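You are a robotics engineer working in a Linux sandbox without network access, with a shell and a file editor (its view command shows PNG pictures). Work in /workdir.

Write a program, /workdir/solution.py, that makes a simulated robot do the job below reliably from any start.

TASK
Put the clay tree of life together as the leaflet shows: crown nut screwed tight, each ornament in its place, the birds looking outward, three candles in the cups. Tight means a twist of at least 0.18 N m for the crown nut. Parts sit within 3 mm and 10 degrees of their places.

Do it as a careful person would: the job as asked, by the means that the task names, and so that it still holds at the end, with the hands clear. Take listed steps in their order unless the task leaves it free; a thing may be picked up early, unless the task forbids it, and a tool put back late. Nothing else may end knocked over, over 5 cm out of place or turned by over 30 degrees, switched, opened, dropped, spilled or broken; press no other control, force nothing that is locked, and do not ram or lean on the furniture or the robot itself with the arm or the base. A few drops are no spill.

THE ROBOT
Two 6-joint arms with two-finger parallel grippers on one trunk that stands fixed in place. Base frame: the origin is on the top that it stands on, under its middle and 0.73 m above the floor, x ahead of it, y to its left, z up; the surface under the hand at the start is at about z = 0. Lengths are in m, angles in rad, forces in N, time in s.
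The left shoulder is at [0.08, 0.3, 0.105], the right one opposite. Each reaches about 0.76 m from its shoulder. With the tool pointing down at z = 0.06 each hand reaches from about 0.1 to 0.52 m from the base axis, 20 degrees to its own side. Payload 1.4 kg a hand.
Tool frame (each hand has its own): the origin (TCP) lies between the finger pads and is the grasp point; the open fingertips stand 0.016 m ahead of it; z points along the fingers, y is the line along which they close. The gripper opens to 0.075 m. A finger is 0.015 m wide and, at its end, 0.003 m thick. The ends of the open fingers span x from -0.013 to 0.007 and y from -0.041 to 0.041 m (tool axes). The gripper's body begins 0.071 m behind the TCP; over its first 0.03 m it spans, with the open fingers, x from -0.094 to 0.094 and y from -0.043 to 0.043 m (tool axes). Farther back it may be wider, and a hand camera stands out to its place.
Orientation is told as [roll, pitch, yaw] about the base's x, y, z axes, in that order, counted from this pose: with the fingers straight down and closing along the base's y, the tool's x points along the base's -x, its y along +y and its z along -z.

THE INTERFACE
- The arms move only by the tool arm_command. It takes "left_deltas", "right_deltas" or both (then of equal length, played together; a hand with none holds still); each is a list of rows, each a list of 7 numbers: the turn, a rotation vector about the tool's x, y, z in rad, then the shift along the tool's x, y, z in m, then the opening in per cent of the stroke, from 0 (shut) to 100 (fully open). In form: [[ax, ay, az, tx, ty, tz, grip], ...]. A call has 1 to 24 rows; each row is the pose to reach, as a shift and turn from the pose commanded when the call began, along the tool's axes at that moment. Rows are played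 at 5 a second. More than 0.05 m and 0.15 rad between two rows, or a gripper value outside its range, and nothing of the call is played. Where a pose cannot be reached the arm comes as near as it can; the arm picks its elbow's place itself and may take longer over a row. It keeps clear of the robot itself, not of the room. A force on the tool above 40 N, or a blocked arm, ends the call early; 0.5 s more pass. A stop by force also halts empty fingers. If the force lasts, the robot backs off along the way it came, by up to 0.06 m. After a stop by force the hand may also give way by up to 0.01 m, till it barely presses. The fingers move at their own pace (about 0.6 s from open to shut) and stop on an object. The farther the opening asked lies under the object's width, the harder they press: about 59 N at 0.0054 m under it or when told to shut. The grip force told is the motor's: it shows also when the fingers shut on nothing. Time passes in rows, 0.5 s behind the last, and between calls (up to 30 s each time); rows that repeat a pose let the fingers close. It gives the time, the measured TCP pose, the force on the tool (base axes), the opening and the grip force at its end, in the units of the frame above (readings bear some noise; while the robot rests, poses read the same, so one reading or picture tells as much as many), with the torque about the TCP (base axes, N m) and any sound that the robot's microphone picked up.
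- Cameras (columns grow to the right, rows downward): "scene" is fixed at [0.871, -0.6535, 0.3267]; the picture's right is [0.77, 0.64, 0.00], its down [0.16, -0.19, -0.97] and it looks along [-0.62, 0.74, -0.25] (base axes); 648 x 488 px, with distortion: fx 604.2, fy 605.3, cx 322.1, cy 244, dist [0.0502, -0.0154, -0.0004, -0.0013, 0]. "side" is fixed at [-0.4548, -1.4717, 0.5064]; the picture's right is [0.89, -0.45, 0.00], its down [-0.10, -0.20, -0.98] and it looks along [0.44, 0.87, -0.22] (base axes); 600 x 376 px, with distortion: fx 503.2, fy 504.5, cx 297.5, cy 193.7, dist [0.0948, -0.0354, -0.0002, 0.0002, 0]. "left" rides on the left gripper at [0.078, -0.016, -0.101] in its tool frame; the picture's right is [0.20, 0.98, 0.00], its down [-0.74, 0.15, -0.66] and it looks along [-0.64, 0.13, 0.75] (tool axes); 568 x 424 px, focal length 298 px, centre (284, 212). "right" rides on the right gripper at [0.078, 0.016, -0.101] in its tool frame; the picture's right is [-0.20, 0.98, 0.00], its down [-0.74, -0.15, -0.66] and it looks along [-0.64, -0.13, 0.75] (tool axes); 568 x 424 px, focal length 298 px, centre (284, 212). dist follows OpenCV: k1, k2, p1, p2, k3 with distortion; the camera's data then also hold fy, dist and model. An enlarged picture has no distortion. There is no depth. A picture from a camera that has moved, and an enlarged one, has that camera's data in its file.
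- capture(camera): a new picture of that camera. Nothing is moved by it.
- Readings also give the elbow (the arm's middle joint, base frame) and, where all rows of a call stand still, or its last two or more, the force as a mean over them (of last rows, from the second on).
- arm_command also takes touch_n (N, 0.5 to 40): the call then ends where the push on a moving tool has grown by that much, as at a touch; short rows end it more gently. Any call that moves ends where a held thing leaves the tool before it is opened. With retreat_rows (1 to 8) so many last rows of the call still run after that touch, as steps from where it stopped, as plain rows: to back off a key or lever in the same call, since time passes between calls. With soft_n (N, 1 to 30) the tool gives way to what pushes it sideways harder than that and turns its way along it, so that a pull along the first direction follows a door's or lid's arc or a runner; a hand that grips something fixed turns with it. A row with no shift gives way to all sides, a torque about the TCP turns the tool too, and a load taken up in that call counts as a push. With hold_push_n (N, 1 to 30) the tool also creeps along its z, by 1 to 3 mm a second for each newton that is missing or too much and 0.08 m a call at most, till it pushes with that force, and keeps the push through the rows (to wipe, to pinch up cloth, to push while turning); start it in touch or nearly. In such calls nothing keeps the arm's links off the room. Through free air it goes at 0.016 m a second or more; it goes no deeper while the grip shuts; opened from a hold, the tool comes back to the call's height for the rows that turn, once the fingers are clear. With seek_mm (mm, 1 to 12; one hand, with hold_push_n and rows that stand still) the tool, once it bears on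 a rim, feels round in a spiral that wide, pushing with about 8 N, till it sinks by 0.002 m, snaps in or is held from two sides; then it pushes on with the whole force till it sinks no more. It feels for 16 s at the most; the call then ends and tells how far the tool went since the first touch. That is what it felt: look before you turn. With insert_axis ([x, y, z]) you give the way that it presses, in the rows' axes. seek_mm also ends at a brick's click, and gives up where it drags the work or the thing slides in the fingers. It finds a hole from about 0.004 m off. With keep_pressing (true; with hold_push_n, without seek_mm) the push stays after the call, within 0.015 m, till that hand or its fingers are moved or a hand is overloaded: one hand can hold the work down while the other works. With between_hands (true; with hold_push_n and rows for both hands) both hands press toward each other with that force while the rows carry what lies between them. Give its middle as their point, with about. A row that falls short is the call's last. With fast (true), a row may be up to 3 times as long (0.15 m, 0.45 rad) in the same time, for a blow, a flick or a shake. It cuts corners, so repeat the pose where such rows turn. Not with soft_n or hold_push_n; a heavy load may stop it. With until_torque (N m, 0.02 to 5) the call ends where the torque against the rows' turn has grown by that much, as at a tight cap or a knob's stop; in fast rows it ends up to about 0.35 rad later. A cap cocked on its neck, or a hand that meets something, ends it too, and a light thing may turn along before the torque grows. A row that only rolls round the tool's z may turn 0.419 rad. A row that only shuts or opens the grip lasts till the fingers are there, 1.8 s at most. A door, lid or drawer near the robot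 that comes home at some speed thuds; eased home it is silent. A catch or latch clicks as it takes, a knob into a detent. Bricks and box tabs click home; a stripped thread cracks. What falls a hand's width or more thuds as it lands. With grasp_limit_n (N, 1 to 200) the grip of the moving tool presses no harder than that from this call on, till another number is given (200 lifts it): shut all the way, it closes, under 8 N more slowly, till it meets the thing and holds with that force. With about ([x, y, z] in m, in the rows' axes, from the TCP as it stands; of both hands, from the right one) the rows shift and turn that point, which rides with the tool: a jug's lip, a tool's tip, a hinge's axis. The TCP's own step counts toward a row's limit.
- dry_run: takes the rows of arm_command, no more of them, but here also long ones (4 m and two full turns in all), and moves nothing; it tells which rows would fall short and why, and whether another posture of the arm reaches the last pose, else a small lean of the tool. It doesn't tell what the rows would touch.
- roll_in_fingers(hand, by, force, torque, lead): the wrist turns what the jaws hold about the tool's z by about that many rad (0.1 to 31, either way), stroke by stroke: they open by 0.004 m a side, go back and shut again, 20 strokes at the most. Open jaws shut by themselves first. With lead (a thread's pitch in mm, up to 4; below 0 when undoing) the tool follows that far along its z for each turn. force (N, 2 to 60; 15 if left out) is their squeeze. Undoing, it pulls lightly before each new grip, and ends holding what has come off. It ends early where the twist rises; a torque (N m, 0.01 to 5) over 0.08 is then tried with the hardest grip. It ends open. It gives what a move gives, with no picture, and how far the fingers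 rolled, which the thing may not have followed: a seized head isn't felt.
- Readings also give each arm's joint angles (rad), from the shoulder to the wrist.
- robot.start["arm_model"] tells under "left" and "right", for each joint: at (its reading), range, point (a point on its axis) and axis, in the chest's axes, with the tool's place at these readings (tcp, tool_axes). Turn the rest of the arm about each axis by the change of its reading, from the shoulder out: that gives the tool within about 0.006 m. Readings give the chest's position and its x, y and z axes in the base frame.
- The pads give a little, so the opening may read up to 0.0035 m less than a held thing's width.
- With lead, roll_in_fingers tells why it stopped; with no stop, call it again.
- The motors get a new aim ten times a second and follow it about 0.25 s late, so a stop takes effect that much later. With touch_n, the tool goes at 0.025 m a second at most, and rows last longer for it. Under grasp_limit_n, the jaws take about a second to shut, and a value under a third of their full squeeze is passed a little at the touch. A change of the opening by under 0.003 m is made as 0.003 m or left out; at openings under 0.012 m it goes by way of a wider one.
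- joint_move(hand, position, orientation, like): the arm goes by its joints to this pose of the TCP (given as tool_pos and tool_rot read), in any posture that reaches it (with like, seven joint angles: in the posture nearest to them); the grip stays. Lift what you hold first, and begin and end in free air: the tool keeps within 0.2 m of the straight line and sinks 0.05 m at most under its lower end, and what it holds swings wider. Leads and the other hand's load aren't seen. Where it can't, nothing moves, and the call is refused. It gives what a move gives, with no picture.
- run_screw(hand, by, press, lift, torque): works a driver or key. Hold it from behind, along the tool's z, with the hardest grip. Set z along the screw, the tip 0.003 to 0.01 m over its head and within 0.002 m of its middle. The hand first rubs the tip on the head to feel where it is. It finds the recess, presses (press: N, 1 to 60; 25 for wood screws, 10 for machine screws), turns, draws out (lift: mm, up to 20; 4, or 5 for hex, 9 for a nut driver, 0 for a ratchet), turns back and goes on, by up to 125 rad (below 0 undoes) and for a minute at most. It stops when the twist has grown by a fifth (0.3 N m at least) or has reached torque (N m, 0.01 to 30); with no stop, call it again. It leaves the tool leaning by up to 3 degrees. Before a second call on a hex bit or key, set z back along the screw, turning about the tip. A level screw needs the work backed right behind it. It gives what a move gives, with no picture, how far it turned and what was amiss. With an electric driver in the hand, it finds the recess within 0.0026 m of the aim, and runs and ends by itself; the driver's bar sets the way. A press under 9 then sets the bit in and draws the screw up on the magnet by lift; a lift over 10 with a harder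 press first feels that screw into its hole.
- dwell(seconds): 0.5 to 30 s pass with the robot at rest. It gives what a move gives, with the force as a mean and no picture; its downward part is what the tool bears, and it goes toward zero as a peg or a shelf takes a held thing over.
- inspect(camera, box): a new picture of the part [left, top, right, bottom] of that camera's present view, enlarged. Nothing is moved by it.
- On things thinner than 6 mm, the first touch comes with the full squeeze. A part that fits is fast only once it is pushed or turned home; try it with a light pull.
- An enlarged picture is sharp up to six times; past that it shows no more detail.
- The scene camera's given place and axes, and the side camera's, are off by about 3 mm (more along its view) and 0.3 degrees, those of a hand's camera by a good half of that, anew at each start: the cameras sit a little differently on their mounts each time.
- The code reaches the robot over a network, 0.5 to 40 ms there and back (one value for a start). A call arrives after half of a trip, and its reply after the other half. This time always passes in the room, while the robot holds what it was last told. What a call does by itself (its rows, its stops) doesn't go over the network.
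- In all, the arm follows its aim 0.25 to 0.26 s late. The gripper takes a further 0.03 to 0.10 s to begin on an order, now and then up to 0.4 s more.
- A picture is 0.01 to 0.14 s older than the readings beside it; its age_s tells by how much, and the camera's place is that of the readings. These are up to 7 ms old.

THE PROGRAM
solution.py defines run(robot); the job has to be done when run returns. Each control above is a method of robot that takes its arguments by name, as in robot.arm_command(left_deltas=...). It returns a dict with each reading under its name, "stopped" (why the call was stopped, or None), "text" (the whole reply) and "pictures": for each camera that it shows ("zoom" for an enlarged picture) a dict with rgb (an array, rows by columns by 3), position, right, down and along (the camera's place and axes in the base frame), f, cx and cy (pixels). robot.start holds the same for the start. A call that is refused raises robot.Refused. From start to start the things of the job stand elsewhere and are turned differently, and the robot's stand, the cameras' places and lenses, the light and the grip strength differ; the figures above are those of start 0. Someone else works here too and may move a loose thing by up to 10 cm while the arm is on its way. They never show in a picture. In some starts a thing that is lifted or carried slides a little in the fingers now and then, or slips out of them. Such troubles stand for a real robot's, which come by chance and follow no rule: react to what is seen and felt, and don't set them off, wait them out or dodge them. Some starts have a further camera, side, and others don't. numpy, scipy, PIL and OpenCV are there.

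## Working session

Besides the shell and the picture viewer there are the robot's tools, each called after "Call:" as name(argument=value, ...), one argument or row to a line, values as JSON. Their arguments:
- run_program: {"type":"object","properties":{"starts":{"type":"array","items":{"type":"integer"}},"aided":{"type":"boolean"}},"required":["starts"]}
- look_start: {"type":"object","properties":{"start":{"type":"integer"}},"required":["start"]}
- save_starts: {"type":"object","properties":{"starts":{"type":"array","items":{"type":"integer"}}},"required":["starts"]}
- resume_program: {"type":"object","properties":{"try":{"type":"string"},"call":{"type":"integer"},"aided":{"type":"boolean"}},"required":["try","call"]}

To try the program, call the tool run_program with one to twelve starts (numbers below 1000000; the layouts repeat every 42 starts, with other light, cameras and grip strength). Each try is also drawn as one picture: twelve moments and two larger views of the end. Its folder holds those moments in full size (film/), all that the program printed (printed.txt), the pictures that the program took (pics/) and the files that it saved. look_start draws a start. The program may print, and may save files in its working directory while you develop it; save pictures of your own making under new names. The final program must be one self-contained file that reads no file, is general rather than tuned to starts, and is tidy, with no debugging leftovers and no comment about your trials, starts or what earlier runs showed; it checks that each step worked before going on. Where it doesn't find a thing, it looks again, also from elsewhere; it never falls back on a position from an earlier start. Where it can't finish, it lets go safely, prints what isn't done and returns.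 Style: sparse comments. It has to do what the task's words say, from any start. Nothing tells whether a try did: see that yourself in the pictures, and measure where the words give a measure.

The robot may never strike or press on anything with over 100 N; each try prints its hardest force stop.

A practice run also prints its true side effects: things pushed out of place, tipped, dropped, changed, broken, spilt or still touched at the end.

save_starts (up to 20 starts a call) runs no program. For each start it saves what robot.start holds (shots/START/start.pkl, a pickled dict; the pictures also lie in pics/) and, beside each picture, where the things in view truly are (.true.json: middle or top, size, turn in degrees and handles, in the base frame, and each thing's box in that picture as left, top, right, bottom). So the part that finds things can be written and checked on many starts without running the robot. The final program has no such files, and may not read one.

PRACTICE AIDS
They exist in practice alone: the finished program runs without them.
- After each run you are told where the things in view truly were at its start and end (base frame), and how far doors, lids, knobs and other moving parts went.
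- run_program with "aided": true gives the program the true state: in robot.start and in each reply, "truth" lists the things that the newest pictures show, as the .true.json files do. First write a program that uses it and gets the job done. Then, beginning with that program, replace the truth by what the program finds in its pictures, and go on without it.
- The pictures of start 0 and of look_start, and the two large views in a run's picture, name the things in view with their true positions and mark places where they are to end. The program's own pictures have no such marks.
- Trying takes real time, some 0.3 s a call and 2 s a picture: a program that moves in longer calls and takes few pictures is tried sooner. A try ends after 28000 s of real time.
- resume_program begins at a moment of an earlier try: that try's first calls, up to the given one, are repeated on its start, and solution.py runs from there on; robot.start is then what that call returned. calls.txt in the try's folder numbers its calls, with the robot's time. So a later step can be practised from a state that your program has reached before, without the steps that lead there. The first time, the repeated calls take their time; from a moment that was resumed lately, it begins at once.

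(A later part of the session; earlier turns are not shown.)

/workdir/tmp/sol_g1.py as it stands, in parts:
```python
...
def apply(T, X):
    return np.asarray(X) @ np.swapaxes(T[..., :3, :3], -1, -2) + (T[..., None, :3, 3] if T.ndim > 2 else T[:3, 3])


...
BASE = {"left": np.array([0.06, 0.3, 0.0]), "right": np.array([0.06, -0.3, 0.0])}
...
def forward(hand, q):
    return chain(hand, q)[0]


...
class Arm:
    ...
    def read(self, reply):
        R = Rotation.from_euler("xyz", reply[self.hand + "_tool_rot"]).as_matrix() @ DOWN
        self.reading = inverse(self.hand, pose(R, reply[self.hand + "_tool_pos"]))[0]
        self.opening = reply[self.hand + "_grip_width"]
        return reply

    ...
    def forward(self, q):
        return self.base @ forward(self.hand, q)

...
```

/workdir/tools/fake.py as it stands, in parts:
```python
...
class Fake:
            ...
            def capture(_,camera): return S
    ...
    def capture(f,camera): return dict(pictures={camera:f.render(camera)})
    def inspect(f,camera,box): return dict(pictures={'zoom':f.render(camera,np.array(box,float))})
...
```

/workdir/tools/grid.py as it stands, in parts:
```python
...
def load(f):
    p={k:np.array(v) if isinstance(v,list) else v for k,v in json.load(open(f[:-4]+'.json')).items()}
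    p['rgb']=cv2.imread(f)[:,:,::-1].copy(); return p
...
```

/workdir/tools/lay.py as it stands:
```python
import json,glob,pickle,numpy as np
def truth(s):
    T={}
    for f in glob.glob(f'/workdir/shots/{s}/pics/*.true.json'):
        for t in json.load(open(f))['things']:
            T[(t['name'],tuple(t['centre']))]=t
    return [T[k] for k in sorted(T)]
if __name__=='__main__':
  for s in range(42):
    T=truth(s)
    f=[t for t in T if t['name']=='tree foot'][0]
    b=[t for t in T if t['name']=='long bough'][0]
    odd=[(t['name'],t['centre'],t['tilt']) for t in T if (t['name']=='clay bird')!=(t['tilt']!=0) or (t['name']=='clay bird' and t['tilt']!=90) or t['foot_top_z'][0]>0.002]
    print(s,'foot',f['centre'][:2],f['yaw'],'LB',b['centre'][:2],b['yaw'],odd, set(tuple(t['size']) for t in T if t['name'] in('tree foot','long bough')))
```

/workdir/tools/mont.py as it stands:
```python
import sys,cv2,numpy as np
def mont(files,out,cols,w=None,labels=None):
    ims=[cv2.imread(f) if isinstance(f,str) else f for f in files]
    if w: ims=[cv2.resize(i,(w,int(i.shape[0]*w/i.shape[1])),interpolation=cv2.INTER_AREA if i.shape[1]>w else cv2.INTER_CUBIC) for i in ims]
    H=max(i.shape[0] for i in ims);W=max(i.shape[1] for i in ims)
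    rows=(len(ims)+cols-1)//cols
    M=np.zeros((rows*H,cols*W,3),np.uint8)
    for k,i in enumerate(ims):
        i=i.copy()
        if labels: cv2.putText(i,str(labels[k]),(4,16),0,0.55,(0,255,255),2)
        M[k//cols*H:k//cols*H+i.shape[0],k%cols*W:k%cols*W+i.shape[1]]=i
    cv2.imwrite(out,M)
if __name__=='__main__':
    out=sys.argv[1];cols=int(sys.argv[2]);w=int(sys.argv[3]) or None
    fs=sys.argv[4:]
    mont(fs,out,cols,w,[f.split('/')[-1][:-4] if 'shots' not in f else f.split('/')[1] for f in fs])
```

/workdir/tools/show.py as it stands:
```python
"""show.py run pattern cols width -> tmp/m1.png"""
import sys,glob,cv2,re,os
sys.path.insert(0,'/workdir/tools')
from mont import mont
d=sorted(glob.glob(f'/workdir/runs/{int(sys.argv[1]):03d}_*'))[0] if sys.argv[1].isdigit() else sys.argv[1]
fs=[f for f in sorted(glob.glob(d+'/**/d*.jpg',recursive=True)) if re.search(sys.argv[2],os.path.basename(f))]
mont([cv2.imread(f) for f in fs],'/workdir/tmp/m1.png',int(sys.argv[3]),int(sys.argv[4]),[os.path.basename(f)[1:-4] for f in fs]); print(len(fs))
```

```bash
cd /workdir && sed -n 570,600p runs/032_start116/log.txt | cut -c1-260; ls runs/033_start116 runs/034_start116; cat runs/033_start116/printed.txt | cut -c1-400 | head -40; cat runs/034_start116/printed.txt | cut -c1-250 | head -40
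```

```text
       locate pomegranate 2 0.76 deg [ 0.2 -0.   0. ] mm [-0.  -0.2  0.8] d153 c443
      sent left 3 off mm 28 deg 2.2 least room 0.382 c 444 text 927
      sent left 3 off mm 37 deg 2.6 least room 0.376 c 445 text 924
time_s: 568.1
left_tool_pos: [0.1572, 0.2793, 0.0472]
left_tool_rot: [0.052, 0.244, 0.927]
left_ft_force: [0.9, -0.2, 0.0]
left_wrist_torque: [-0.01, 0.0, 0.01]
left_grip_width: 0.0432
left_gripper_force: 0.0
left_joint angles: [-0.257, -0.314, 0.0, 2.475, 1.206, 1.461, 0.653]
left_elbow: [0.0, 0.284, 0.356]
left hand out of reach, approached as far as the arm can: row 1 (row 1: the arm would meet the robot's body; short by 0.004 m and 0.0 rad)
right_tool_pos: [0.3177, -0.3895, 0.2958]
right_tool_rot: [0.024, -0.721, -0.333]
right_ft_force: [-0.4, -0.3, 0.7]
right_wrist_torque: [0.0, 0.0, 0.0]
right_grip_width: 0.0751
right_gripper_force: 0.0
right_joint angles: [-0.356, -0.297, 0.0, 1.482, 1.236, 1.531, -0.017]
right_elbow: [0.0069, -0.2799, 0.3581]
left joints allow a turn about the tool's z of: [0.698, 0.0]
chest position: [0.0, -0.0001, 0.1051]
chest axes: [[1.0, 0.0, 0.0], [0.0, 1.0, 0.0], [0.0, 0.0, 1.0]]
[[ 0.273 -0.296  2.577  1.123 -0.104  0.644  0.394]
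 [ 0.269 -0.294  2.592  1.113 -0.104  0.649  0.384]
 [ 0.263 -0.289  2.611  1.088 -0.104  0.656  0.376]
 [ 0.263 -0.289  2.611  1.088 -0.104  0.656  0.376]]
reading [ 0.257 -0.314  2.474  1.206 -0.109  0.652] bias [ 0.022  0.012  0.086 -0.05   0.012 -0.019]
      sent left 1 off mm 37 deg 2.4 least room 0.376 c 446 text 864
time_s: 569.7
runs/033_start116:
calls.txt
film
film.png
log.txt
pics
printed.txt
solution.py

runs/034_start116:
calls.txt
film
film.png
log.txt
map.pkl
pics
printed.txt
solution.py
time_s: 331.7
left_tool_pos: [0.1691, 0.163, 0.5815]
left_tool_rot: [2.117, -1.061, -3.059]
left_ft_force: [-0.7, 0.6, -1.1]
left_wrist_torque: [-0.02, 0.05, 0.0]
left_grip_width: 0.0751
left_gripper_force: 0.0
left_joint angles: [1.279, -0.644, 0.0, 1.169, 0.78, 1.841, -0.518]
left_elbow: [0.02, 0.4328, 0.3161]
left hand out of reach, approached as far as the arm can: row 22 (row 22: the arm can't take that pose from this posture; short by 0.005 m and 0.017 rad)
right_tool_pos: [0.3174, -0.3898, 0.2961]
right_tool_rot: [0.014, -0.731, -0.33]
right_ft_force: [0.0, -0.1, -0.7]
right_wrist_torque: [0.03, -0.01, 0.0]
right_grip_width: 0.0751
right_gripper_force: 0.0
right_joint angles: [-0.351, -0.305, 0.0, 1.492, 1.223, 1.543, -0.016]
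right_elbow: [0.0039, -0.28, 0.357]
left joints allow a turn about the tool's z of: [0.0, 0.0]
chest position: [0.0, -0.0001, 0.1051]
chest axes: [[1.0, 0.0, 0.0], [0.0, 1.0, 0.0], [0.0, 0.0, 1.0]]
taken
```

```bash
cd /workdir && cat tools/fake.py | sed -n 1,146p; cat tools/offline.py
```

```text
# kinematic stand-in for the robot, for logic tests. exec after the solution's source.
import pickle,sys
sys.path.insert(0,'/workdir/tools')
from lay import truth as _truth
_RGB={BLUE:(50,65,140),PINK:(200,55,105),GREEN:(45,115,55),RED:(180,45,38),ORANGE:(215,85,30),YELLOW:(200,180,50),TEAL:(50,135,140),PURPLE:(105,45,150),WOOD:(225,200,150),GREY:(215,215,210),DARK:(35,35,35),METAL:(130,125,115)}
_N={'tree foot':'foot','long bough':'long bough','short bough':'short bough','clay pomegranate':'pomegranate','clay cactus':'cactus','clay flower':['pink flower','orange flower'],'clay bird':['teal bird','yellow bird'],'purple candle':'candle','trunk bead':'bead','crown nut':'crown nut'}
def finger0(side,_c={}):
    cuts = [(16, -5.5, 6, 2.2), (-16, -30, 8, 6.5), (-32, -44, 9.5, 12), (-50, -88, 12, 22), (-62, -94, 14, 28)]
    if side not in _c: _c[side]=[Piece(DARK, [(x, side * y, z) for z, x0, x1, thick in pair for x in (x0, x1) for y in (0, thick)]) for pair in zip(cuts, cuts[1:])]
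    return _c[side]
def fake_things(K,s):
    import os
    f=f'/workdir/worlds/{s}.pkl'
    if os.path.exists(f): return [Thing(K[n],T) for n,T in pickle.load(open(f,'rb'))]
    LEAF=pickle.load(open('/workdir/tmp/leaflets.pkl','rb')); LEAF[0]=(np.array([0.54,0,0]),1); LEAF[13]=(np.array([0.54,-0.3,0]),1)
    out=[]; rng=np.random.default_rng(s); cnt={}
    for t in _truth(s):
        n=_N[t['name']]
        if isinstance(n,list): cnt[t['name']]=i=cnt.get(t['name'],s)+1; n=n[i%2]
        k=K[n]; R=spin(2,t['yaw']*DEG)@spin(0,t['tilt']*DEG*(rng.choice([-1,1]) if 'bird' in n else 1))
        out.append(Thing(k,shifted(k.resting(R),[*t['centre'][:2],0])))
    for n,p in pickle.load(open('/workdir/tmp/racks.pkl','rb'))[s].items():
        for d in sorted(itertools.product(np.arange(-6,7)*.003,repeat=2),key=norm):
            r=Thing(K[n],pose(None,p+[*d,0]))
            if min(distances([r],t.balls[None],0.)[0] for t in out if not(s==24 and 'bird' in t.kind.name and t.pose[2,2]>.9))>0.001: break
        out.append(r)
    return out+[Thing(K['leaflet'],pose(None,[*LEAF[s][0][:2],0]))]
class Fake:
    class Refused(Exception): pass
    def __init__(f,s,K,seed=0,quiet=False,slip=0.0,shove=0.0):
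        f.rng=np.random.default_rng(1000*seed+s); f.K=K; f.things=fake_things(K,s); S=pickle.load(open(f'/workdir/shots/{s}/start.pkl','rb'))
        f.t=0; f.calls=0; f.pics=0; f.arm={}; f.hits=[]; f.events=[]; f.slip=slip; f.shove=shove; f.turned=0; f.squeeze=0; f.tight=False; f.twist=0
        class NR:
            start=S
            def capture(_,camera): return S
        for h in HANDS:
            a=Arm(NR(),h); a.assume(FLAWS+FLAW_SPREAD*f.rng.normal(size=24)*np.r_[[.5]*3,[.8]*3,[.5]*18]); a.cmd=forward(h,a.reading); a.held=None; f.arm[h]=a
        f.scene=View(S['pictures']['scene'])
        f.start=f.reply(); f.start['pictures']={c:f.capture(c)['pictures'][c] for c in ('left','right','scene')}; f.start['truth']=_truth(s)
    def reply(f,stopped=None):
        r=dict(stopped=stopped,text='',time_s=f.t); f.calls+=1
        for h,a in f.arm.items():
            T=forward(h,a.reading); r[h+'_tool_pos']=T[:3,3].round(4).tolist(); r[h+'_tool_rot']=Rotation.from_matrix(T[:3,:3]@DOWN).as_euler('xyz').round(3).tolist()
            r[h+'_grip_width']=a.opening; r[h+'_ft_force']=r[h+'_mean force']=[0,0,0]; r[h+'_wrist_torque']=[0,0,f.twist]; r[h+'_gripper_force']=0
        return r
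    def render(f,camera,box=None):
        f.pics+=1
        a=f.arm.get(camera); v0=a.wide if a else f.scene; told=forward(camera,a.reading)@a.told_lens if a else v0.pose; true=a.tool@a.lens if a else v0.pose
        z=1 if box is None else v0.size[0]/(box[2]-box[0]); c=v0.centre if box is None else (v0.centre-box[:2])*z
        w,h=v0.size; pic=dict(rgb=np.zeros((h//2,w//2,3)),position=told[:3,3],right=told[:3,0],down=told[:3,1],along=told[:3,2],f=v0.f*z/2,cx=c[0]/2,cy=c[1]/2)
        v=View(pic); v.pose=true; rays=v.rays(np.stack(np.meshgrid(np.arange(w//2)+.5,np.arange(h//2)+.5),-1)).astype(np.float32)
        im=np.zeros((h//2,w//2,3),np.float32)+(170,122,78); near=np.zeros(im.shape[:2],np.float32)
        for sh,T in [([slab(GREY,[(0,2),(3,2),(151.5,259),(148.5,259)],-210.5,210.5)] if t.kind.name=='leaflet' else t.kind.shape,t.pose) for t in f.things]+[([Piece(RED,[(15.2*np.cos(a+b),15.2*np.sin(a+b),26+z) for b,z in((-.14,0),(.14,0),(0,2.2),(0,-2.2))]+[(14*np.cos(a),14*np.sin(a),26)]) for a in np.arange(10)*np.pi/5],t.pose) for t in f.things if t.kind.name=='crown nut']+([(finger0(k),T) for k,(_,T) in zip((1,-1),a.fingers())]+a.fingers()[2:] if a else []):
            for o in outlines(v,sh,T):
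                if not o.whole and o.colour!=DARK: continue
                m=np.zeros(near.shape,np.uint8); cv2.fillConvexPoly(m,np.clip((o.polygon-.5)*8,-1e6,1e6).round().astype(np.int32),1,shift=3); i=np.nonzero(m)
                if not len(i[0]): continue
                d=(rays[i]@o.front.astype(np.float32)).min(1); k=(d>near[i])&(d>(rays[i]@o.back.astype(np.float32)).max(1)); i=(i[0][k],i[1][k]); near[i]=d[k]; im[i]=_RGB[o.colour]
        im=cv2.resize(im,(int(w),int(h)),interpolation=cv2.INTER_LINEAR)
        return dict(pic,rgb=im.astype(np.uint8),f=v0.f*z,cx=c[0],cy=c[1],**({} if a else dict(dist=[0]*5,fy=v0.f*z)))
    def capture(f,camera): return dict(pictures={camera:f.render(camera)})
    def inspect(f,camera,box): return dict(pictures={'zoom':f.render(camera,np.array(box,float))})
    def dwell(f,seconds): f.t+=seconds; return f.reply()
    def carry(f,thing,T):
        D=T@inv(thing.pose)
        for t in f.things:
            if t.carried_by(thing): t.pose=D@t.pose
    def seats(f,thing):
        for t in f.things:
            n=t.kind.name
            if t is thing or t.carried_by(thing): continue
            m=thing.kind.name
            if m in('long bough','bead','short bough','crown nut'):
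                if n=='foot': yield t,t.pose@pose(None,[0,0,{'long bough':.0505,'bead':.0763,'short bough':.1122,'crown nut':max(.1382,.144-f.turned/2/np.pi*.001)}[m]])
            elif m=='candle':
                for p in {'long bough':[(.135,0,.038),(-.135,0,.038)],'crown nut':[(0,0,.018)]}.get(n,[]): yield t,t.pose@pose(None,p)
            elif m!='foot':
                for p in {'foot':[(x,y,.0215) for x in(-.036,.036) for y in(-.041,.041)],'long bough':[(.09,0,.0188),(-.09,0,.0188)],'short bough':[(.052,0,.0265),(-.052,0,.0265)]}.get(n,[]): yield t,t.pose@pose(None,p)
    def release(f,a,dropped=False):
        t=a.held[0]; a.held=None; was=t.host; t.host=None
        for host,S in f.seats(t):
            e=t.pose[:3,3]-S[:3,3]
            if norm(e[:2])<0.003 and -0.006<e[2]<(0.1 if t.kind.name in('long bough','bead','short bough') else 0.012) and t.pose[2,2]>0.97:
                yaw=heading(t.pose)
                if 'bough' in t.kind.name: yaw=heading(S)+np.clip(wrap(2*(yaw-heading(S)))/2,-.15,.15)+(np.pi if abs(wrap(yaw-heading(S)))>1.6 else 0)
                f.carry(t,pose(spin(2,yaw),S[:3,3])); t.host=host; was or f.events.append(('seated',t.kind.name,(e*1e3).round(1).tolist())); return
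        low=apply(t.pose,t.kind.points)[:,2].min(); c=t.centre
        if low>0.01: f.events.append(('DROP',t.kind.name,round(low,3))); c=c+f.rng.normal(size=3)*0.02*(t.kind.radius<0.05)
        else: f.events.append(('table',t.kind.name,round(low,4)))
        up=t.pose[2,:3]; k=t.kind
        if k.round and k.shank>0.012 and (low>0.01 or up[2]<0.999):
            cz=min([r[2,2] for r in k.rests[1:]],key=lambda z:abs(np.arccos(np.clip(z,-1,1))-np.arccos(np.clip(up[2],-1,1)))); u=unit([up[0]+1e-3,up[1],0])*np.sqrt(max(1-cz*cz,0))+[0,0,cz]
        elif 'bird' in k.name: u=EY*np.sign(up[1]+1e-9)
        else: u=EZ if up[2]>0.7 else unit([up[0],up[1],0])
        R=swing(t.pose[:3,:3]@unit(u),EZ)@t.pose[:3,:3]; f.carry(t,shifted(k.resting(R),[c[0],c[1],0]))
    def go(f,a,T,grip=None):
        q,room=inverse(a.hand,T); q=np.clip(q,JOINT_LOW,JOINT_HIGH); lag=FRICTION_LAG; q=q+f.rng.normal(size=6)*6e-4*(np.abs(T-a.cmd).max()>1e-9); a.cmd=T
        a.reading=np.clip(a.reading,q-lag,q+lag); stop=None
        if a.held:
            t,G=a.held; before=heading(t.pose); f.carry(t,a.tool@G)
            if t.kind.name=='crown nut' and t.host:
                f.turned+=wrap(before-heading(t.pose)); over=f.turned-5.8*2*np.pi
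                t.pose=pose(spin(2,heading(t.pose)),[*t.host.pose[:2,3],max(.1382,.144-f.turned/2/np.pi*.001)])
                if over>0:
                    f.turned-=over
                    if f.squeeze>25: P=t.pose; f.carry(t.host,swivelled(t.host.pose,-over)); t.pose=P; f.tight=True; f.twist=0.38
                    else: t.pose=swivelled(t.pose,over); a.held=(t,inv(a.tool)@t.pose)
            if f.rng.random()<f.slip and a.tool[2,3]>0.06 and not t.host:
                if f.rng.random()<0.3: f.release(a,True); a.opening=0; stop='the held thing left the tool'
                else: d=f.rng.uniform(.003,.018); a.held=(t,nudged(G,np.r_[0,f.rng.normal()*.04,0,d*unit(a.tool[2,:3]*[-1,0,-1])],np.zeros(3))); f.events.append(('slid',t.kind.name,round(d*1e3),f.calls))
        elif grip and f.rng.random()<f.shove:
            t=min([t for t in f.things if t.kind.colour is not None and t.host is None],key=lambda t:norm(t.centre-a.tool[:3,3]))
            for _ in range(20):
                P=nudged(t.pose,np.r_[0,0,f.rng.normal()*.3,f.rng.uniform(-.07,.07,2),0]); X=apply(P,t.kind.balls)
                if (t.kind.name!='foot' or not any(e[:2]==('shoved','foot') for e in f.events)) and norm(t.centre-a.tool[:3,3])>0.1 and 0.1<P[0,3]<0.5 and distances([u for u in f.things if not u.carried_by(t)],X[None],0.)[0]>0.015: f.carry(t,P); f.events.append(('shoved',t.kind.name)); break
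        if grip is not None:
            w=grip*STROKE/100
            if a.held and w>a.opening+0.001: f.release(a)
            if not a.held and w<a.opening:
                for t in f.things:
                    if t.kind.colour is None: continue
                    X=apply(inv(a.tool)@t.pose,t.kind.field.skin); k=(X[:,2]<0.016)&(X[:,2]>-0.02)&(X[:,0]<0.007)&(X[:,0]>-0.006-(0.016-X[:,2])*0.76)&(np.abs(X[:,1])<a.opening/2+.001)
                    if k.sum()>3 and np.ptp(X[k,1])>w:
                        w=np.ptp(X[k,1])-0.001; off=(X[k,1].max()+X[k,1].min())/2
                        if t.host is None: f.carry(t,shifted(t.pose,-off*a.tool[:3,1]))
                        a.held=(t,inv(a.tool)@t.pose); t.host or f.events.append(('grip',t.kind.name,round(off*1e3,1))); break
            if not a.held or w>a.opening-0.1: a.opening=max(w,a.opening) if (a.held and grip==0 and w==0) else w
        others=[t for t in f.things if not(a.held and t.carried_by(a.held[0]))]
        X,r=a.balls(a.q,a.opening); r=r-np.where(r>0.006,0.005,0)
        for t in others:
            d=distances([t],X[None],r)[0]
            if d<-0.0015: i=int(np.argmin(t.kind.field(apply(inv(t.pose),X))-r)); f.hits.append((round(f.t,1),a.hand,t.kind.name,float(round(d,4)),i,(X[i]*1e3).round().tolist(),(t.centre*1e3).round().tolist()))
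        if (X[:,2]-r).min()<-0.002: f.hits.append((round(f.t,1),a.hand,'table',round((X[:,2]-r).min(),4)))
        return stop
    def arm_command(f,left_deltas=None,right_deltas=None,**kw):
        stop=None; f.squeeze=kw.get('grasp_limit_n',f.squeeze); f.twist=0
        for h,rows in (('left',left_deltas),('right',right_deltas)):
            if rows is None: continue
            a=f.arm[h]; rows=np.array(rows); T0=a.cmd; P=[np.eye(4)]+[pose(turn(r[:3]),r[3:6]) for r in rows]
            if not 1<=len(rows)<=24 or any(norm(gap(A,B)[:3])>(0.45 if kw.get('fast') else 0.15) or norm(gap(A,B)[3:])>(0.15 if kw.get('fast') else 0.05) for A,B in zip(P,P[1:])): raise f.Refused('row too long')
            for D,r in zip(P[1:],rows):
                f.t+=0.2; stop=f.go(a,T0@D,r[6])
                if stop: break
        f.t+=0.5; return f.reply(stop)
    def joint_move(f,hand,position,orientation,like=None):
        f.t+=2.5; f.go(f.arm[hand],pose(Rotation.from_euler('xyz',orientation).as_matrix()@DOWN,position)); return f.reply()
"""offline.py start [seed slip shove]: runs solution.py on the stand-in"""
import sys,os,time,shutil
os.environ['OMP_NUM_THREADS']=os.environ['OPENBLAS_NUM_THREADS']='1'
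SRC=os.environ.get('SRC','/workdir/solution.py'); s=int(sys.argv[1]); d=f'/workdir/tmp/off{s}'; shutil.rmtree(d,ignore_errors=True); os.makedirs(d); os.chdir(d)
exec(compile(open(SRC).read(),SRC,'exec')); exec(compile(open('/workdir/tools/fake.py').read(),'/workdir/tools/fake.py','exec'))
_a=[float(v) for v in sys.argv[2:]]+[0,0,0]
FAKE=Fake(s,make_kinds(),int(_a[0]),slip=_a[1],shove=_a[2]); _t=time.time()
run(FAKE)
print('EVENTS',FAKE.events); print('HITS',len(FAKE.hits),FAKE.hits[:8]); print('start',s,'sim',round(FAKE.t),'calls',FAKE.calls,'pics',FAKE.pics,'real',round(time.time()-_t))

_F=[t for t in FAKE.things if t.kind.name=='foot'][0]; _P=_F.kind.like(_F.pose,pose(spin(2,-np.pi/2)))
_st=leaflet_steps(FAKE.K); _st[0].seat=_P; _bad=[]
for p in _st[1:]:
    if p.name=='crown nut': p.seat[2,3]=.1382
    c=[t for t in FAKE.things if t.kind is p.kind and t.host and norm(t.pose[:3,3]-p.pose[:3,3])<0.003 and t.kind.apart(t.pose,p.pose)<10*DEG]
    if c: p.part=Thing(p.kind,p.kind.like(c[0].pose,p.pose))
    else: _bad.append(p.name)
print('RESULT',s,'OK' if not _bad and FAKE.tight else 'FAIL',_bad,FAKE.tight)
```

```bash
cd /workdir && cat tools/ed.py && tail -30 runs/034_start116/solution.py | cut -c1-200; python - <<'E'
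import pickle,numpy as np
m=pickle.load(open('runs/034_start116/map.pkl','rb')); print(type(m),len(m)); print(m[0] if isinstance(m,list) else list(m.items())[:2])
E
```

```text
def sub(f,a,b):
    f='/workdir/'+(f if '/' in f else [p for p in __import__('glob').glob('/workdir/src/%s_*.py'%f)][0][9:])
    s=open(f).read(); assert s.count(a)==1,(f,s.count(a),a); open(f,'w').write(s.replace(a,b))
    global JOB
    JOB = job = Job(Counted(robot))
    if STATE: load_state(job, pickle.loads(zlib.decompress(base64.b64decode(STATE))))
    return job
def run(robot):
    job = setup(robot)
    try: job.work()
    finally:
        job.finish(); save_state(job, 'end'); print(stamp(job), 'pics', job.robot.pics)

STATE = None
def run(robot):
    job = setup(robot); rng = np.random.default_rng(0); out = []
    for arm in job.arms: arm.jump(arm.home)
    arm = job.arms[0]; arm.assume(0 * FLAWS); start = arm.aim
    N = 400000
    r, a = rng.uniform(0.05, 0.28, N), rng.uniform(-2.0, 2.0, N)
    at = np.c_[BASE['left'][0] + r * np.cos(a), BASE['left'][1] + r * np.sin(a), rng.uniform(0.016, 0.22, N) * rng.uniform(0.3, 1, N) + 0.01]
    T = pose(spin(2, rng.uniform(-np.pi, np.pi, N)) @ spin(1, rng.uniform(0, 1.2, N)) @ spin(2, rng.uniform(-np.pi, np.pi, N)) @ DOWN, at)
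    Q, room = arm.solve(T); Q, T = Q[room > 0.03], T[room > 0.03]
    Q, T = Q[:30000], T[:30000]
    c = np.concatenate([clearance(arm, q, 0.04, job.fixed()) for q in np.array_split(Q, 15)])
    pick = np.flatnonzero((c > -0.005) & (c < 0.035))[:900]; log(len(Q), len(pick))
    for k in pick:
        way = forward('left', np.linspace(arm.home, Q[k], 7)[1:])
        rows = [[*turn_of(D[:3, :3]).tolist(), *D[:3, 3].tolist(), 53.0] for D in inv(start) @ way]
        try: text = robot.dry_run(left_deltas=rows)['text']
        except robot.Refused as e: text = 'REFUSED ' + str(e)
        out.append((Q[k], c[k], text))
    pickle.dump(out, open('map.pkl', 'wb'))
<class 'list'> 900
(array([ 0.83748579, -0.35927087,  1.96418431,  1.30202578,  0.15316611,
       -0.13924539]), np.float64(0.03447300881287231), 'every row is in reach')
```

```bash
cd /workdir && grep -n "^[A-Z]\|carry\|!!\|searched" runs/031_start100/log.txt | grep -n -i -B3 -A6 "STOP" | cut -c1-220 | head -50
```

```text
35-329:   searched: missing [] unsure [] [call 365 t 546 real 689]
36-330:FILL pink flower [call 365 t 546 real 689]
37-331:  carry pink flower [307.8 426.8  17.7] tilt 180 left cost 11.38 w 28.0 in part 135 on table 45 -> free spot [375.5 375.7  28.3] [call 365 t 546 real 747]
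38:334:   !! STOP 372 stopped in row 4 (left hand): the force on the tool changed by as much as was asked; the commanded pose now lies on the row's line, as far along as the tool got
39:335:  !! TROUBLE Trouble the arm was stopped ['carry', 'take', '__enter__', 'hand_at', 'follow_up'] [call 372 t 584 real 771]
40-336:RECOVER pink flower [call 374 t 587 real 773]
41-341:FILL pink flower [call 383 t 597 real 783]
42-342:  carry yellow bird [175.1 488.9   7.2] tilt 90 left cost 9.22 w 28.0 in part 91 on table 15 -> free spot [ 123.2 -165.8    7.2] [call 383 t 597 real 802]
43-357:   searched: missing [] unsure [] [call 407 t 651 real 854]
44-358:FILL pink flower [call 407 t 651 real 854]
45-359:  carry candle [330.3 -63.9  34. ] tilt 0 right cost 3.74 w 18.000000000000004 in part 10 on table 10 -> free spot [ 324.  -243.1    0. ] [call 407 t 651 real 882]
--
48-388:   searched: missing [] unsure [] [call 448 t 760 real 1003]
49-389:FILL pink flower [call 448 t 760 real 1003]
50-390:  carry pink flower [308.1 422.4  17.7] tilt 180 left cost 11.76 w 30.0 in part 135 on table 45 -> free spot [314.1 458.8  28.3] [call 448 t 760 real 1051]
51:393:   !! STOP 454 stopped in row 4 (left hand): the force on the tool changed by as much as was asked; the commanded pose now lies on the row's line, as far along as the tool got
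52:394:  !! TROUBLE Trouble the arm was stopped ['carry', 'take', '__enter__', 'hand_at', 'follow_up'] [call 454 t 798 real 1078]
53-395:RECOVER pink flower [call 456 t 800 real 1080]
54-399:FILL pink flower [call 463 t 809 real 1090]
55-400:  carry orange flower [174.9  88.1  17.7] tilt 0 left cost 7.87 w 29.500000000000004 in part 50 on table 50 -> free spot [145.5 412.1   1.6] [call 463 t 809 real 1111]
56-402:  !! TROUBLE Trouble the orange flower has moved ['move_aside', 'carry', 'take', '__enter__', 'hand_at'] [call 465 t 836 real 1127]
57-403:RECOVER pink flower [call 465 t 836 real 1127]
58-408:FILL pink flower [call 474 t 849 real 1140]
```

```bash
cd /workdir && sed -n 331,335p runs/031_start100/log.txt | cut -c1-200; sed -n 390,425p runs/031_start100/log.txt | cut -c1-200; python tools/show.py runs/031_start100 'locate_pink' 4 400; cat > tmp/t20.py <<'E'
exec(open('tools/dev.py').read())
m=pickle.load(open('runs/034_start116/map.pkl','rb'))
Q=np.array([a[0] for a in m]); bad=np.array(['row 6' in a[2] and 'body' in a[2] for a in m]); c=np.array([a[1] for a in m])
T=forward('left',Q); P=apply(T,np.array([[-0.04,0,-0.03]]))[:,0]-BASE['left']
d=np.hypot(np.hypot(P[:,0],P[:,1]),np.maximum(P[:,2]-0.06,0))
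for lo in np.arange(0.08,0.2,0.005):
    k=(d>=lo)&(d<lo+0.005)&(c>0.0005); print(round(lo,3),k.sum(),bad[k].sum())
E
python tmp/t20.py
```

```text
  carry pink flower [307.8 426.8  17.7] tilt 180 left cost 11.38 w 28.0 in part 135 on table 45 -> free spot [375.5 375.7  28.3] [call 365 t 546 real 747]
       locate pink flower 1 0.47 deg [-0.6  0.8  0. ] mm [-1.1 -3.1 -1.8] d161 c367
       locate pink flower 2 0.63 deg [ 0.6 -0.4 -0. ] mm [ 1.4 -1.3 -0.9] d162 c370
   !! STOP 372 stopped in row 4 (left hand): the force on the tool changed by as much as was asked; the commanded pose now lies on the row's line, as far along as the tool got
  !! TROUBLE Trouble the arm was stopped ['carry', 'take', '__enter__', 'hand_at', 'follow_up'] [call 372 t 584 real 771]
  carry pink flower [308.1 422.4  17.7] tilt 180 left cost 11.76 w 30.0 in part 135 on table 45 -> free spot [314.1 458.8  28.3] [call 448 t 760 real 1051]
       locate pink flower 1 0.52 deg [ 0.7  0.  -0. ] mm [-0.7  1.3 -1.9] d190 c450
       locate pink flower 2 0.66 deg [-0.3  0.3  0. ] mm [ 0.3 -1.5 -0.3] d191 c452
   !! STOP 454 stopped in row 4 (left hand): the force on the tool changed by as much as was asked; the commanded pose now lies on the row's line, as far along as the tool got
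  !! TROUBLE Trouble the arm was stopped ['carry', 'take', '__enter__', 'hand_at', 'follow_up'] [call 454 t 798 real 1078]
RECOVER pink flower [call 456 t 800 real 1080]
    find_foot [call 460 t 806 real 1084]
      disc 0.74 [232.   8.   0.]
       spot_foot foot 1 0.78 deg [-0.3 -0.  -0. ] mm [ 0.2  0.2 -1. ] d192 c463
FILL pink flower [call 463 t 809 real 1090]
  carry orange flower [174.9  88.1  17.7] tilt 0 left cost 7.87 w 29.500000000000004 in part 50 on table 50 -> free spot [145.5 412.1   1.6] [call 463 t 809 real 1111]
       locate orange flower 1 0.32 deg [ 1.8 -0.8 -0. ] mm [12.8 -2.  -1.9] d193 c465
  !! TROUBLE Trouble the orange flower has moved ['move_aside', 'carry', 'take', '__enter__', 'hand_at'] [call 465 t 836 real 1127]
RECOVER pink flower [call 465 t 836 real 1127]
    find_foot [call 469 t 842 real 1132]
      disc 0.72 [232.   8.   0.]
      disc 0.71 [240.   0.   0.]
       spot_foot foot 1 0.87 deg [-0.3  0.1  0. ] mm [ 0.1  0.4 -0.5] d194 c474
FILL pink flower [call 474 t 849 real 1140]
  carry pink flower [307.8 422.2  17.7] tilt 180 left cost 13.32 w 30.0 in part 150 on table 30 -> free spot [269.3 455.6  28.3] [call 474 t 849 real 1194]
       locate pink flower 1 0.65 deg [-0.3 -0.  -0. ] mm [-1.8  0.8 -1.4] d195 c476
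       locate pink flower 2 0.71 deg [-0.2 -0.   0. ] mm [ 0.5 -1.1 -1.6] d196 c478
       locate pink flower 2 0.69 deg [ 0.1  0.1 -0. ] mm [ 0.5  0.  -0.2] d197 c480
    pinch 30.0 -> 29.7 25.1
    bear 25.0 off [-0.6  0.  -1.3] tilt 0.0 F [0.5, 1.1, -1.7] w 29.7
       fit_load pink flower 1 0.59 deg [-0.1  0.7 -0. ] mm [ 0.5 -0.1  0.4] d198 c483
       fit_load pink flower 1 0.59 deg [-0.2 -0.1  0. ] mm [ 0.3 -0.2  0. ] d199 c483
    set_down [call 483 t 889 real 1224]
       fit_load pink flower 1 0.56 deg [-0.3 -0.8  0.4] mm [-0.3 -0.1 -0.4] d200 c486
       fit_load pink flower 1 0.56 deg [ 0.1  0.1 -0. ] mm [-0.1 -0.1 -0.3] d201 c486
    bear 7.0 off [-0.5 -0.6 -0.2] tilt 0.2 F [-0.2, 0.3, 0.8] w 29.7
    search [call 490 t 901 real 1239]
      202 rec1 pink flower 0.76 [269.9 456.3  10.9] tilt 58 low 0.1
      203 rec2 pink flower 0.78 [270.8 457.1  10.1] tilt 58 low -0.9
   searched: missing [] unsure [] [call 496 t 906 real 1247]
FILL pink flower [call 496 t 906 real 1247]
11
0.08 0 0
0.085 0 0
0.09 0 0
0.095 2 2
0.1 1 1
0.105 1 1
0.11 5 4
0.115 11 9
0.12 11 9
0.125 21 19
0.13 21 16
0.135 18 12
0.14 34 17
0.145 33 11
0.15 31 7
0.155 34 9
0.16 26 5
0.165 18 5
0.17 28 8
0.175 26 1
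0.18 18 4
0.185 20 1
0.19 21 0
0.195 25 0
```

View /workdir/tmp/m1.png

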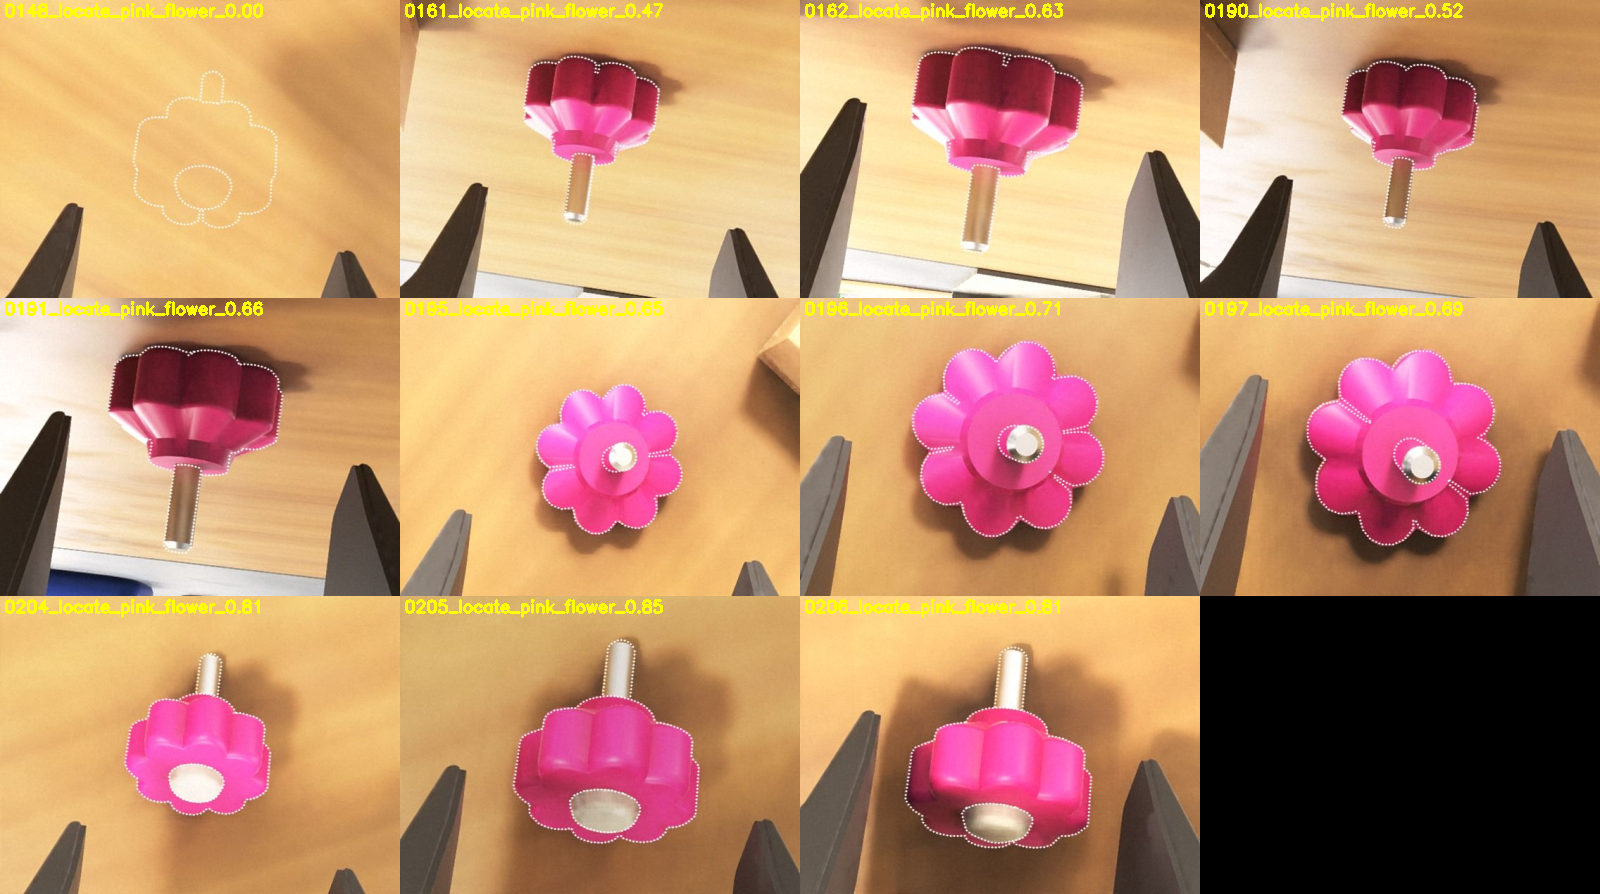

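```bash
cd /workdir && grep -n "^ *37[0-3]\b" runs/031_start100/calls.txt | cut -c1-600; grep -c . runs/031_start100/calls.txt; grep -h "!! STOP" runs/0[23]*/log.txt | cut -c1-110 | sed 's/STOP [0-9]* stopped in row [0-9]*//' | sort | uniq -c; grep -A1 "!! STOP" runs/0[23]*/log.txt | grep TROUBLE | cut -c1-170
```

```text
370:370 581.4 s inspect
371:371 582.4 s arm_command
372:372 584.2 s arm_command
373:373 584.9 s arm_command
1116
      6    !!  (left hand): the force on the tool changed by as much as was asked; the comman
      2    !!  (left hand): the force on the tool passed its limit at 40 N (the readings are 
      1    !!  (left hand): the force on the tool passed its limit at 41 N (the readings are 
      1    !!  (left hand): the force on the tool passed its limit at 58 N (the readings are 
      1    !!  (left hand): the held thing left the tool; the commanded pose is now the measu
      7    !!  (right hand): the force on the tool changed by as much as was asked; the comma
      1    !!  (right hand): the force on the tool passed its limit at 53 N (the readings are
      1    !!  (right hand): the held thing left the tool; the commanded pose is now the mea
      4    !!  (right hand): the held thing left the tool; the commanded pose is now the meas
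runs/027_start75/log.txt-  !! TROUBLE Trouble the arm was stopped ['carry', 'take', '__enter__', 'hand_at', 'follow_up'] [call 871 t 1298 real 2001]
runs/028_start76/log.txt-  !! TROUBLE Trouble the arm was stopped ['carry', 'take', '__enter__', 'hand_at', 'follow_up'] [call 229 t 335 real 364]
runs/028_start76/log.txt-  !! TROUBLE Trouble the arm was stopped ['carry', 'take', '__enter__', 'hand_at', 'follow_up'] [call 276 t 422 real 457]
runs/028_start76/log.txt-  !! TROUBLE Trouble the fingers did not close as they should ['fill', 'carry', 'take', 'pinch', 'pinch'] [call 402 t 587 real 654]
runs/028_start76/log.txt-  !! TROUBLE Trouble the arm was stopped ['lay_aside', 'set_down', 'bear', 'follow_up'] [call 497 t 724 real 816]
runs/029_start55/log.txt-  !! TROUBLE Trouble the arm was stopped ['carry', 'take', '__enter__', 'hand_at', 'follow_up'] [call 358 t 512 real 591]
runs/029_start76/log.txt-  !! TROUBLE Trouble the long bough left the fingers ['carry', 'insert', 'bring', 'travel', 'follow_up'] [call 327 t 471 real 546]
runs/030_start58/log.txt-  !! TROUBLE Trouble the short bough left the fingers ['carry', 'insert', 'bring', 'travel', 'follow_up'] [call 517 t 728 real 870]
runs/030_start63/log.txt-  !! TROUBLE Trouble the foot left the fingers ['carry', 'set_down', 'bring', 'travel', 'follow_up'] [call 199 t 249 real 307]
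runs/030_start63/log.txt-  !! TROUBLE Trouble the bead left the fingers ['carry', 'insert', 'bring', 'travel', 'follow_up'] [call 778 t 1019 real 1206]
runs/031_start100/log.txt-  !! TROUBLE Trouble the arm was stopped ['carry', 'take', '__enter__', 'hand_at', 'follow_up'] [call 372 t 584 real 771]
runs/031_start100/log.txt-  !! TROUBLE Trouble the arm was stopped ['carry', 'take', '__enter__', 'hand_at', 'follow_up'] [call 454 t 798 real 1078]
runs/031_start60/log.txt-  !! TROUBLE Trouble the fingers did not close as they should ['fill', 'carry', 'take', 'pinch', 'pinch'] [call 869 t 1244 real 2005]
```

```bash
cd /workdir && cat > solution.py <<'E'
import cv2, numpy as np
def run(robot):
    print(robot.start['text'])
    for cam in ('scene', 'side'):
        try:
            p = robot.capture(camera=cam)['pictures'][cam]
        except robot.Refused:
            continue
        X = np.array(robot.start['left_tool_pos']) - p['position']
        u = p['cx'] + p['f'] * (X @ p['right']) / (X @ p['along']); v = p['cy'] + p['f'] * (X @ p['down']) / (X @ p['along'])
        h, w = p['rgb'].shape[:2]; a, b = w / 6, h / 6
        u, v = np.clip(u, a, w - a), np.clip(v - b / 3, b, h - b)
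        z = robot.inspect(camera=cam, box=[int(u - a), int(v - b), int(u + a), int(v + b)])['pictures']['zoom']
        cv2.imwrite(f'z_{cam}.png', z['rgb'][:, :, ::-1])
E
```

```text
(no output)
```

Call:
resume_program(
  try="031_start100",
  call=372,
)

```text
start 100: the program ran to its end; ended at 584 s after 4 calls; force stops 0; side effects: none; picture: runs/035_start100/film.png
truly, at the start (base frame, m): tree foot middle [0.151, -0.065, 0.075], turned 92.0 degrees; long bough middle [0.419, 0.273, 0.031], turned -90.0 degrees; trunk bead middle [0.413, -0.253, 0.018], turned -161.0 degrees; short bough middle [0.292, -0.414, 0.021], turned 165.0 degrees; clay cactus middle [0.353, 0.312, 0.026], turned -144.0 degrees; clay pomegranate middle [0.331, 0.119, 0.02], turned 96.0 degrees; clay flower middle [0.191, 0.083, 0.016], turned 170.0 degrees; clay bird middle [0.335, 0.065, 0.015], turned 44.0 degrees; clay bird middle [0.19, 0.487, 0.007], turned -34.0 degrees; clay flower middle [0.329, 0.481, 0.016], turned 17.0 degrees; clay cactus middle [0.358, 0.368, 0.026], turned -16.0 degrees; clay pomegranate middle [0.481, 0.315, 0.02], turned -75.0 degrees; purple candle middle [0.409, -0.109, 0.034], turned -76.0 degrees; purple candle middle [0.429, 0.051, 0.034], turned -43.0 degrees; purple candle middle [0.345, -0.071, 0.034], turned -85.0 degrees; crown nut middle [0.473, -0.31, 0.017], turned -67.0 degrees
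truly, at the end (base frame, m): tree foot middle [0.253, 0.0, 0.075], turned 90.0 degrees; long bough middle [0.253, -0.001, 0.081], turned -90.0 degrees; trunk bead middle [0.413, -0.253, 0.018], turned -161.0 degrees; short bough middle [0.292, -0.414, 0.021], turned 165.0 degrees; clay cactus middle [0.295, 0.035, 0.047], turned -91.0 degrees; clay pomegranate middle [0.212, 0.036, 0.041], turned 0.0 degrees; clay flower middle [0.191, 0.083, 0.016], turned 170.0 degrees; clay bird middle [0.426, 0.137, 0.007], turned -134.0 degrees; clay bird middle [0.19, 0.487, 0.007], turned -34.0 degrees; clay flower middle [0.326, 0.418, 0.016], turned -20.0 degrees; clay cactus middle [0.293, -0.037, 0.047], turned -61.0 degrees; clay pomegranate middle [0.212, -0.036, 0.041], turned 164.0 degrees; purple candle middle [0.409, -0.109, 0.034], turned -76.0 degrees; purple candle middle [0.429, 0.051, 0.034], turned -43.0 degrees; purple candle middle [0.345, -0.071, 0.034], turned -85.0 degrees; crown nut middle [0.473, -0.31, 0.017], turned -67.0 degrees
time_s: 584.2
left_tool_pos: [0.3091, 0.4198, 0.0168]
left_tool_rot: [0.047, -0.752, -0.026]
left_ft_force: [-4.0, -1.4, 5.8]
left_wrist_torque: [0.18, 0.01, 0.07]
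left_grip_width: 0.043
left_gripper_force: 0.1
left_joint angles: [-0.599, -0.304, 0.0, 2.662, 0.112, 1.201, -0.476]
left_elbow: [0.011, 0.2669, 0.357]
right_tool_pos: [0.3281, -0.4056, 0.3052]
right_tool_rot: [-0.078, -0.798, -0.297]
right_ft_force: [-0.5, -0.2, 1.3]
right_wrist_torque: [-0.01, -0.01, 0.04]
right_grip_width: 0.0749
right_gripper_force: 0.0
right_joint angles: [-0.346, -0.302, 0.0, 1.491, 1.152, 1.613, -0.035]
right_elbow: [0.0051, -0.28, 0.3569]
left joints allow a turn about the tool's z of: [1.571, -2.793]
chest position: [0.0001, 0.0, 0.105]
chest axes: [[1.0, 0.0, 0.0001], [0.0, 1.0, 0.0001], [-0.0001, -0.0001, 1.0]]
stopped in row 4 (left hand): the force on the tool changed by as much as was asked; the commanded pose now lies on the row's line, as far along as the tool got
```

```bash
cd /workdir && ls runs/035_start100; python - <<'E'
import cv2,glob,numpy as np
ims=[cv2.resize(cv2.imread(f),(760,540)) for f in sorted(glob.glob('runs/035_start100/z_*.png'))]
cv2.imwrite('tmp/m1.png',np.hstack(ims))
E
```

```text
calls.txt
film
film.png
pics
printed.txt
solution.py
z_scene.png
z_side.png
```

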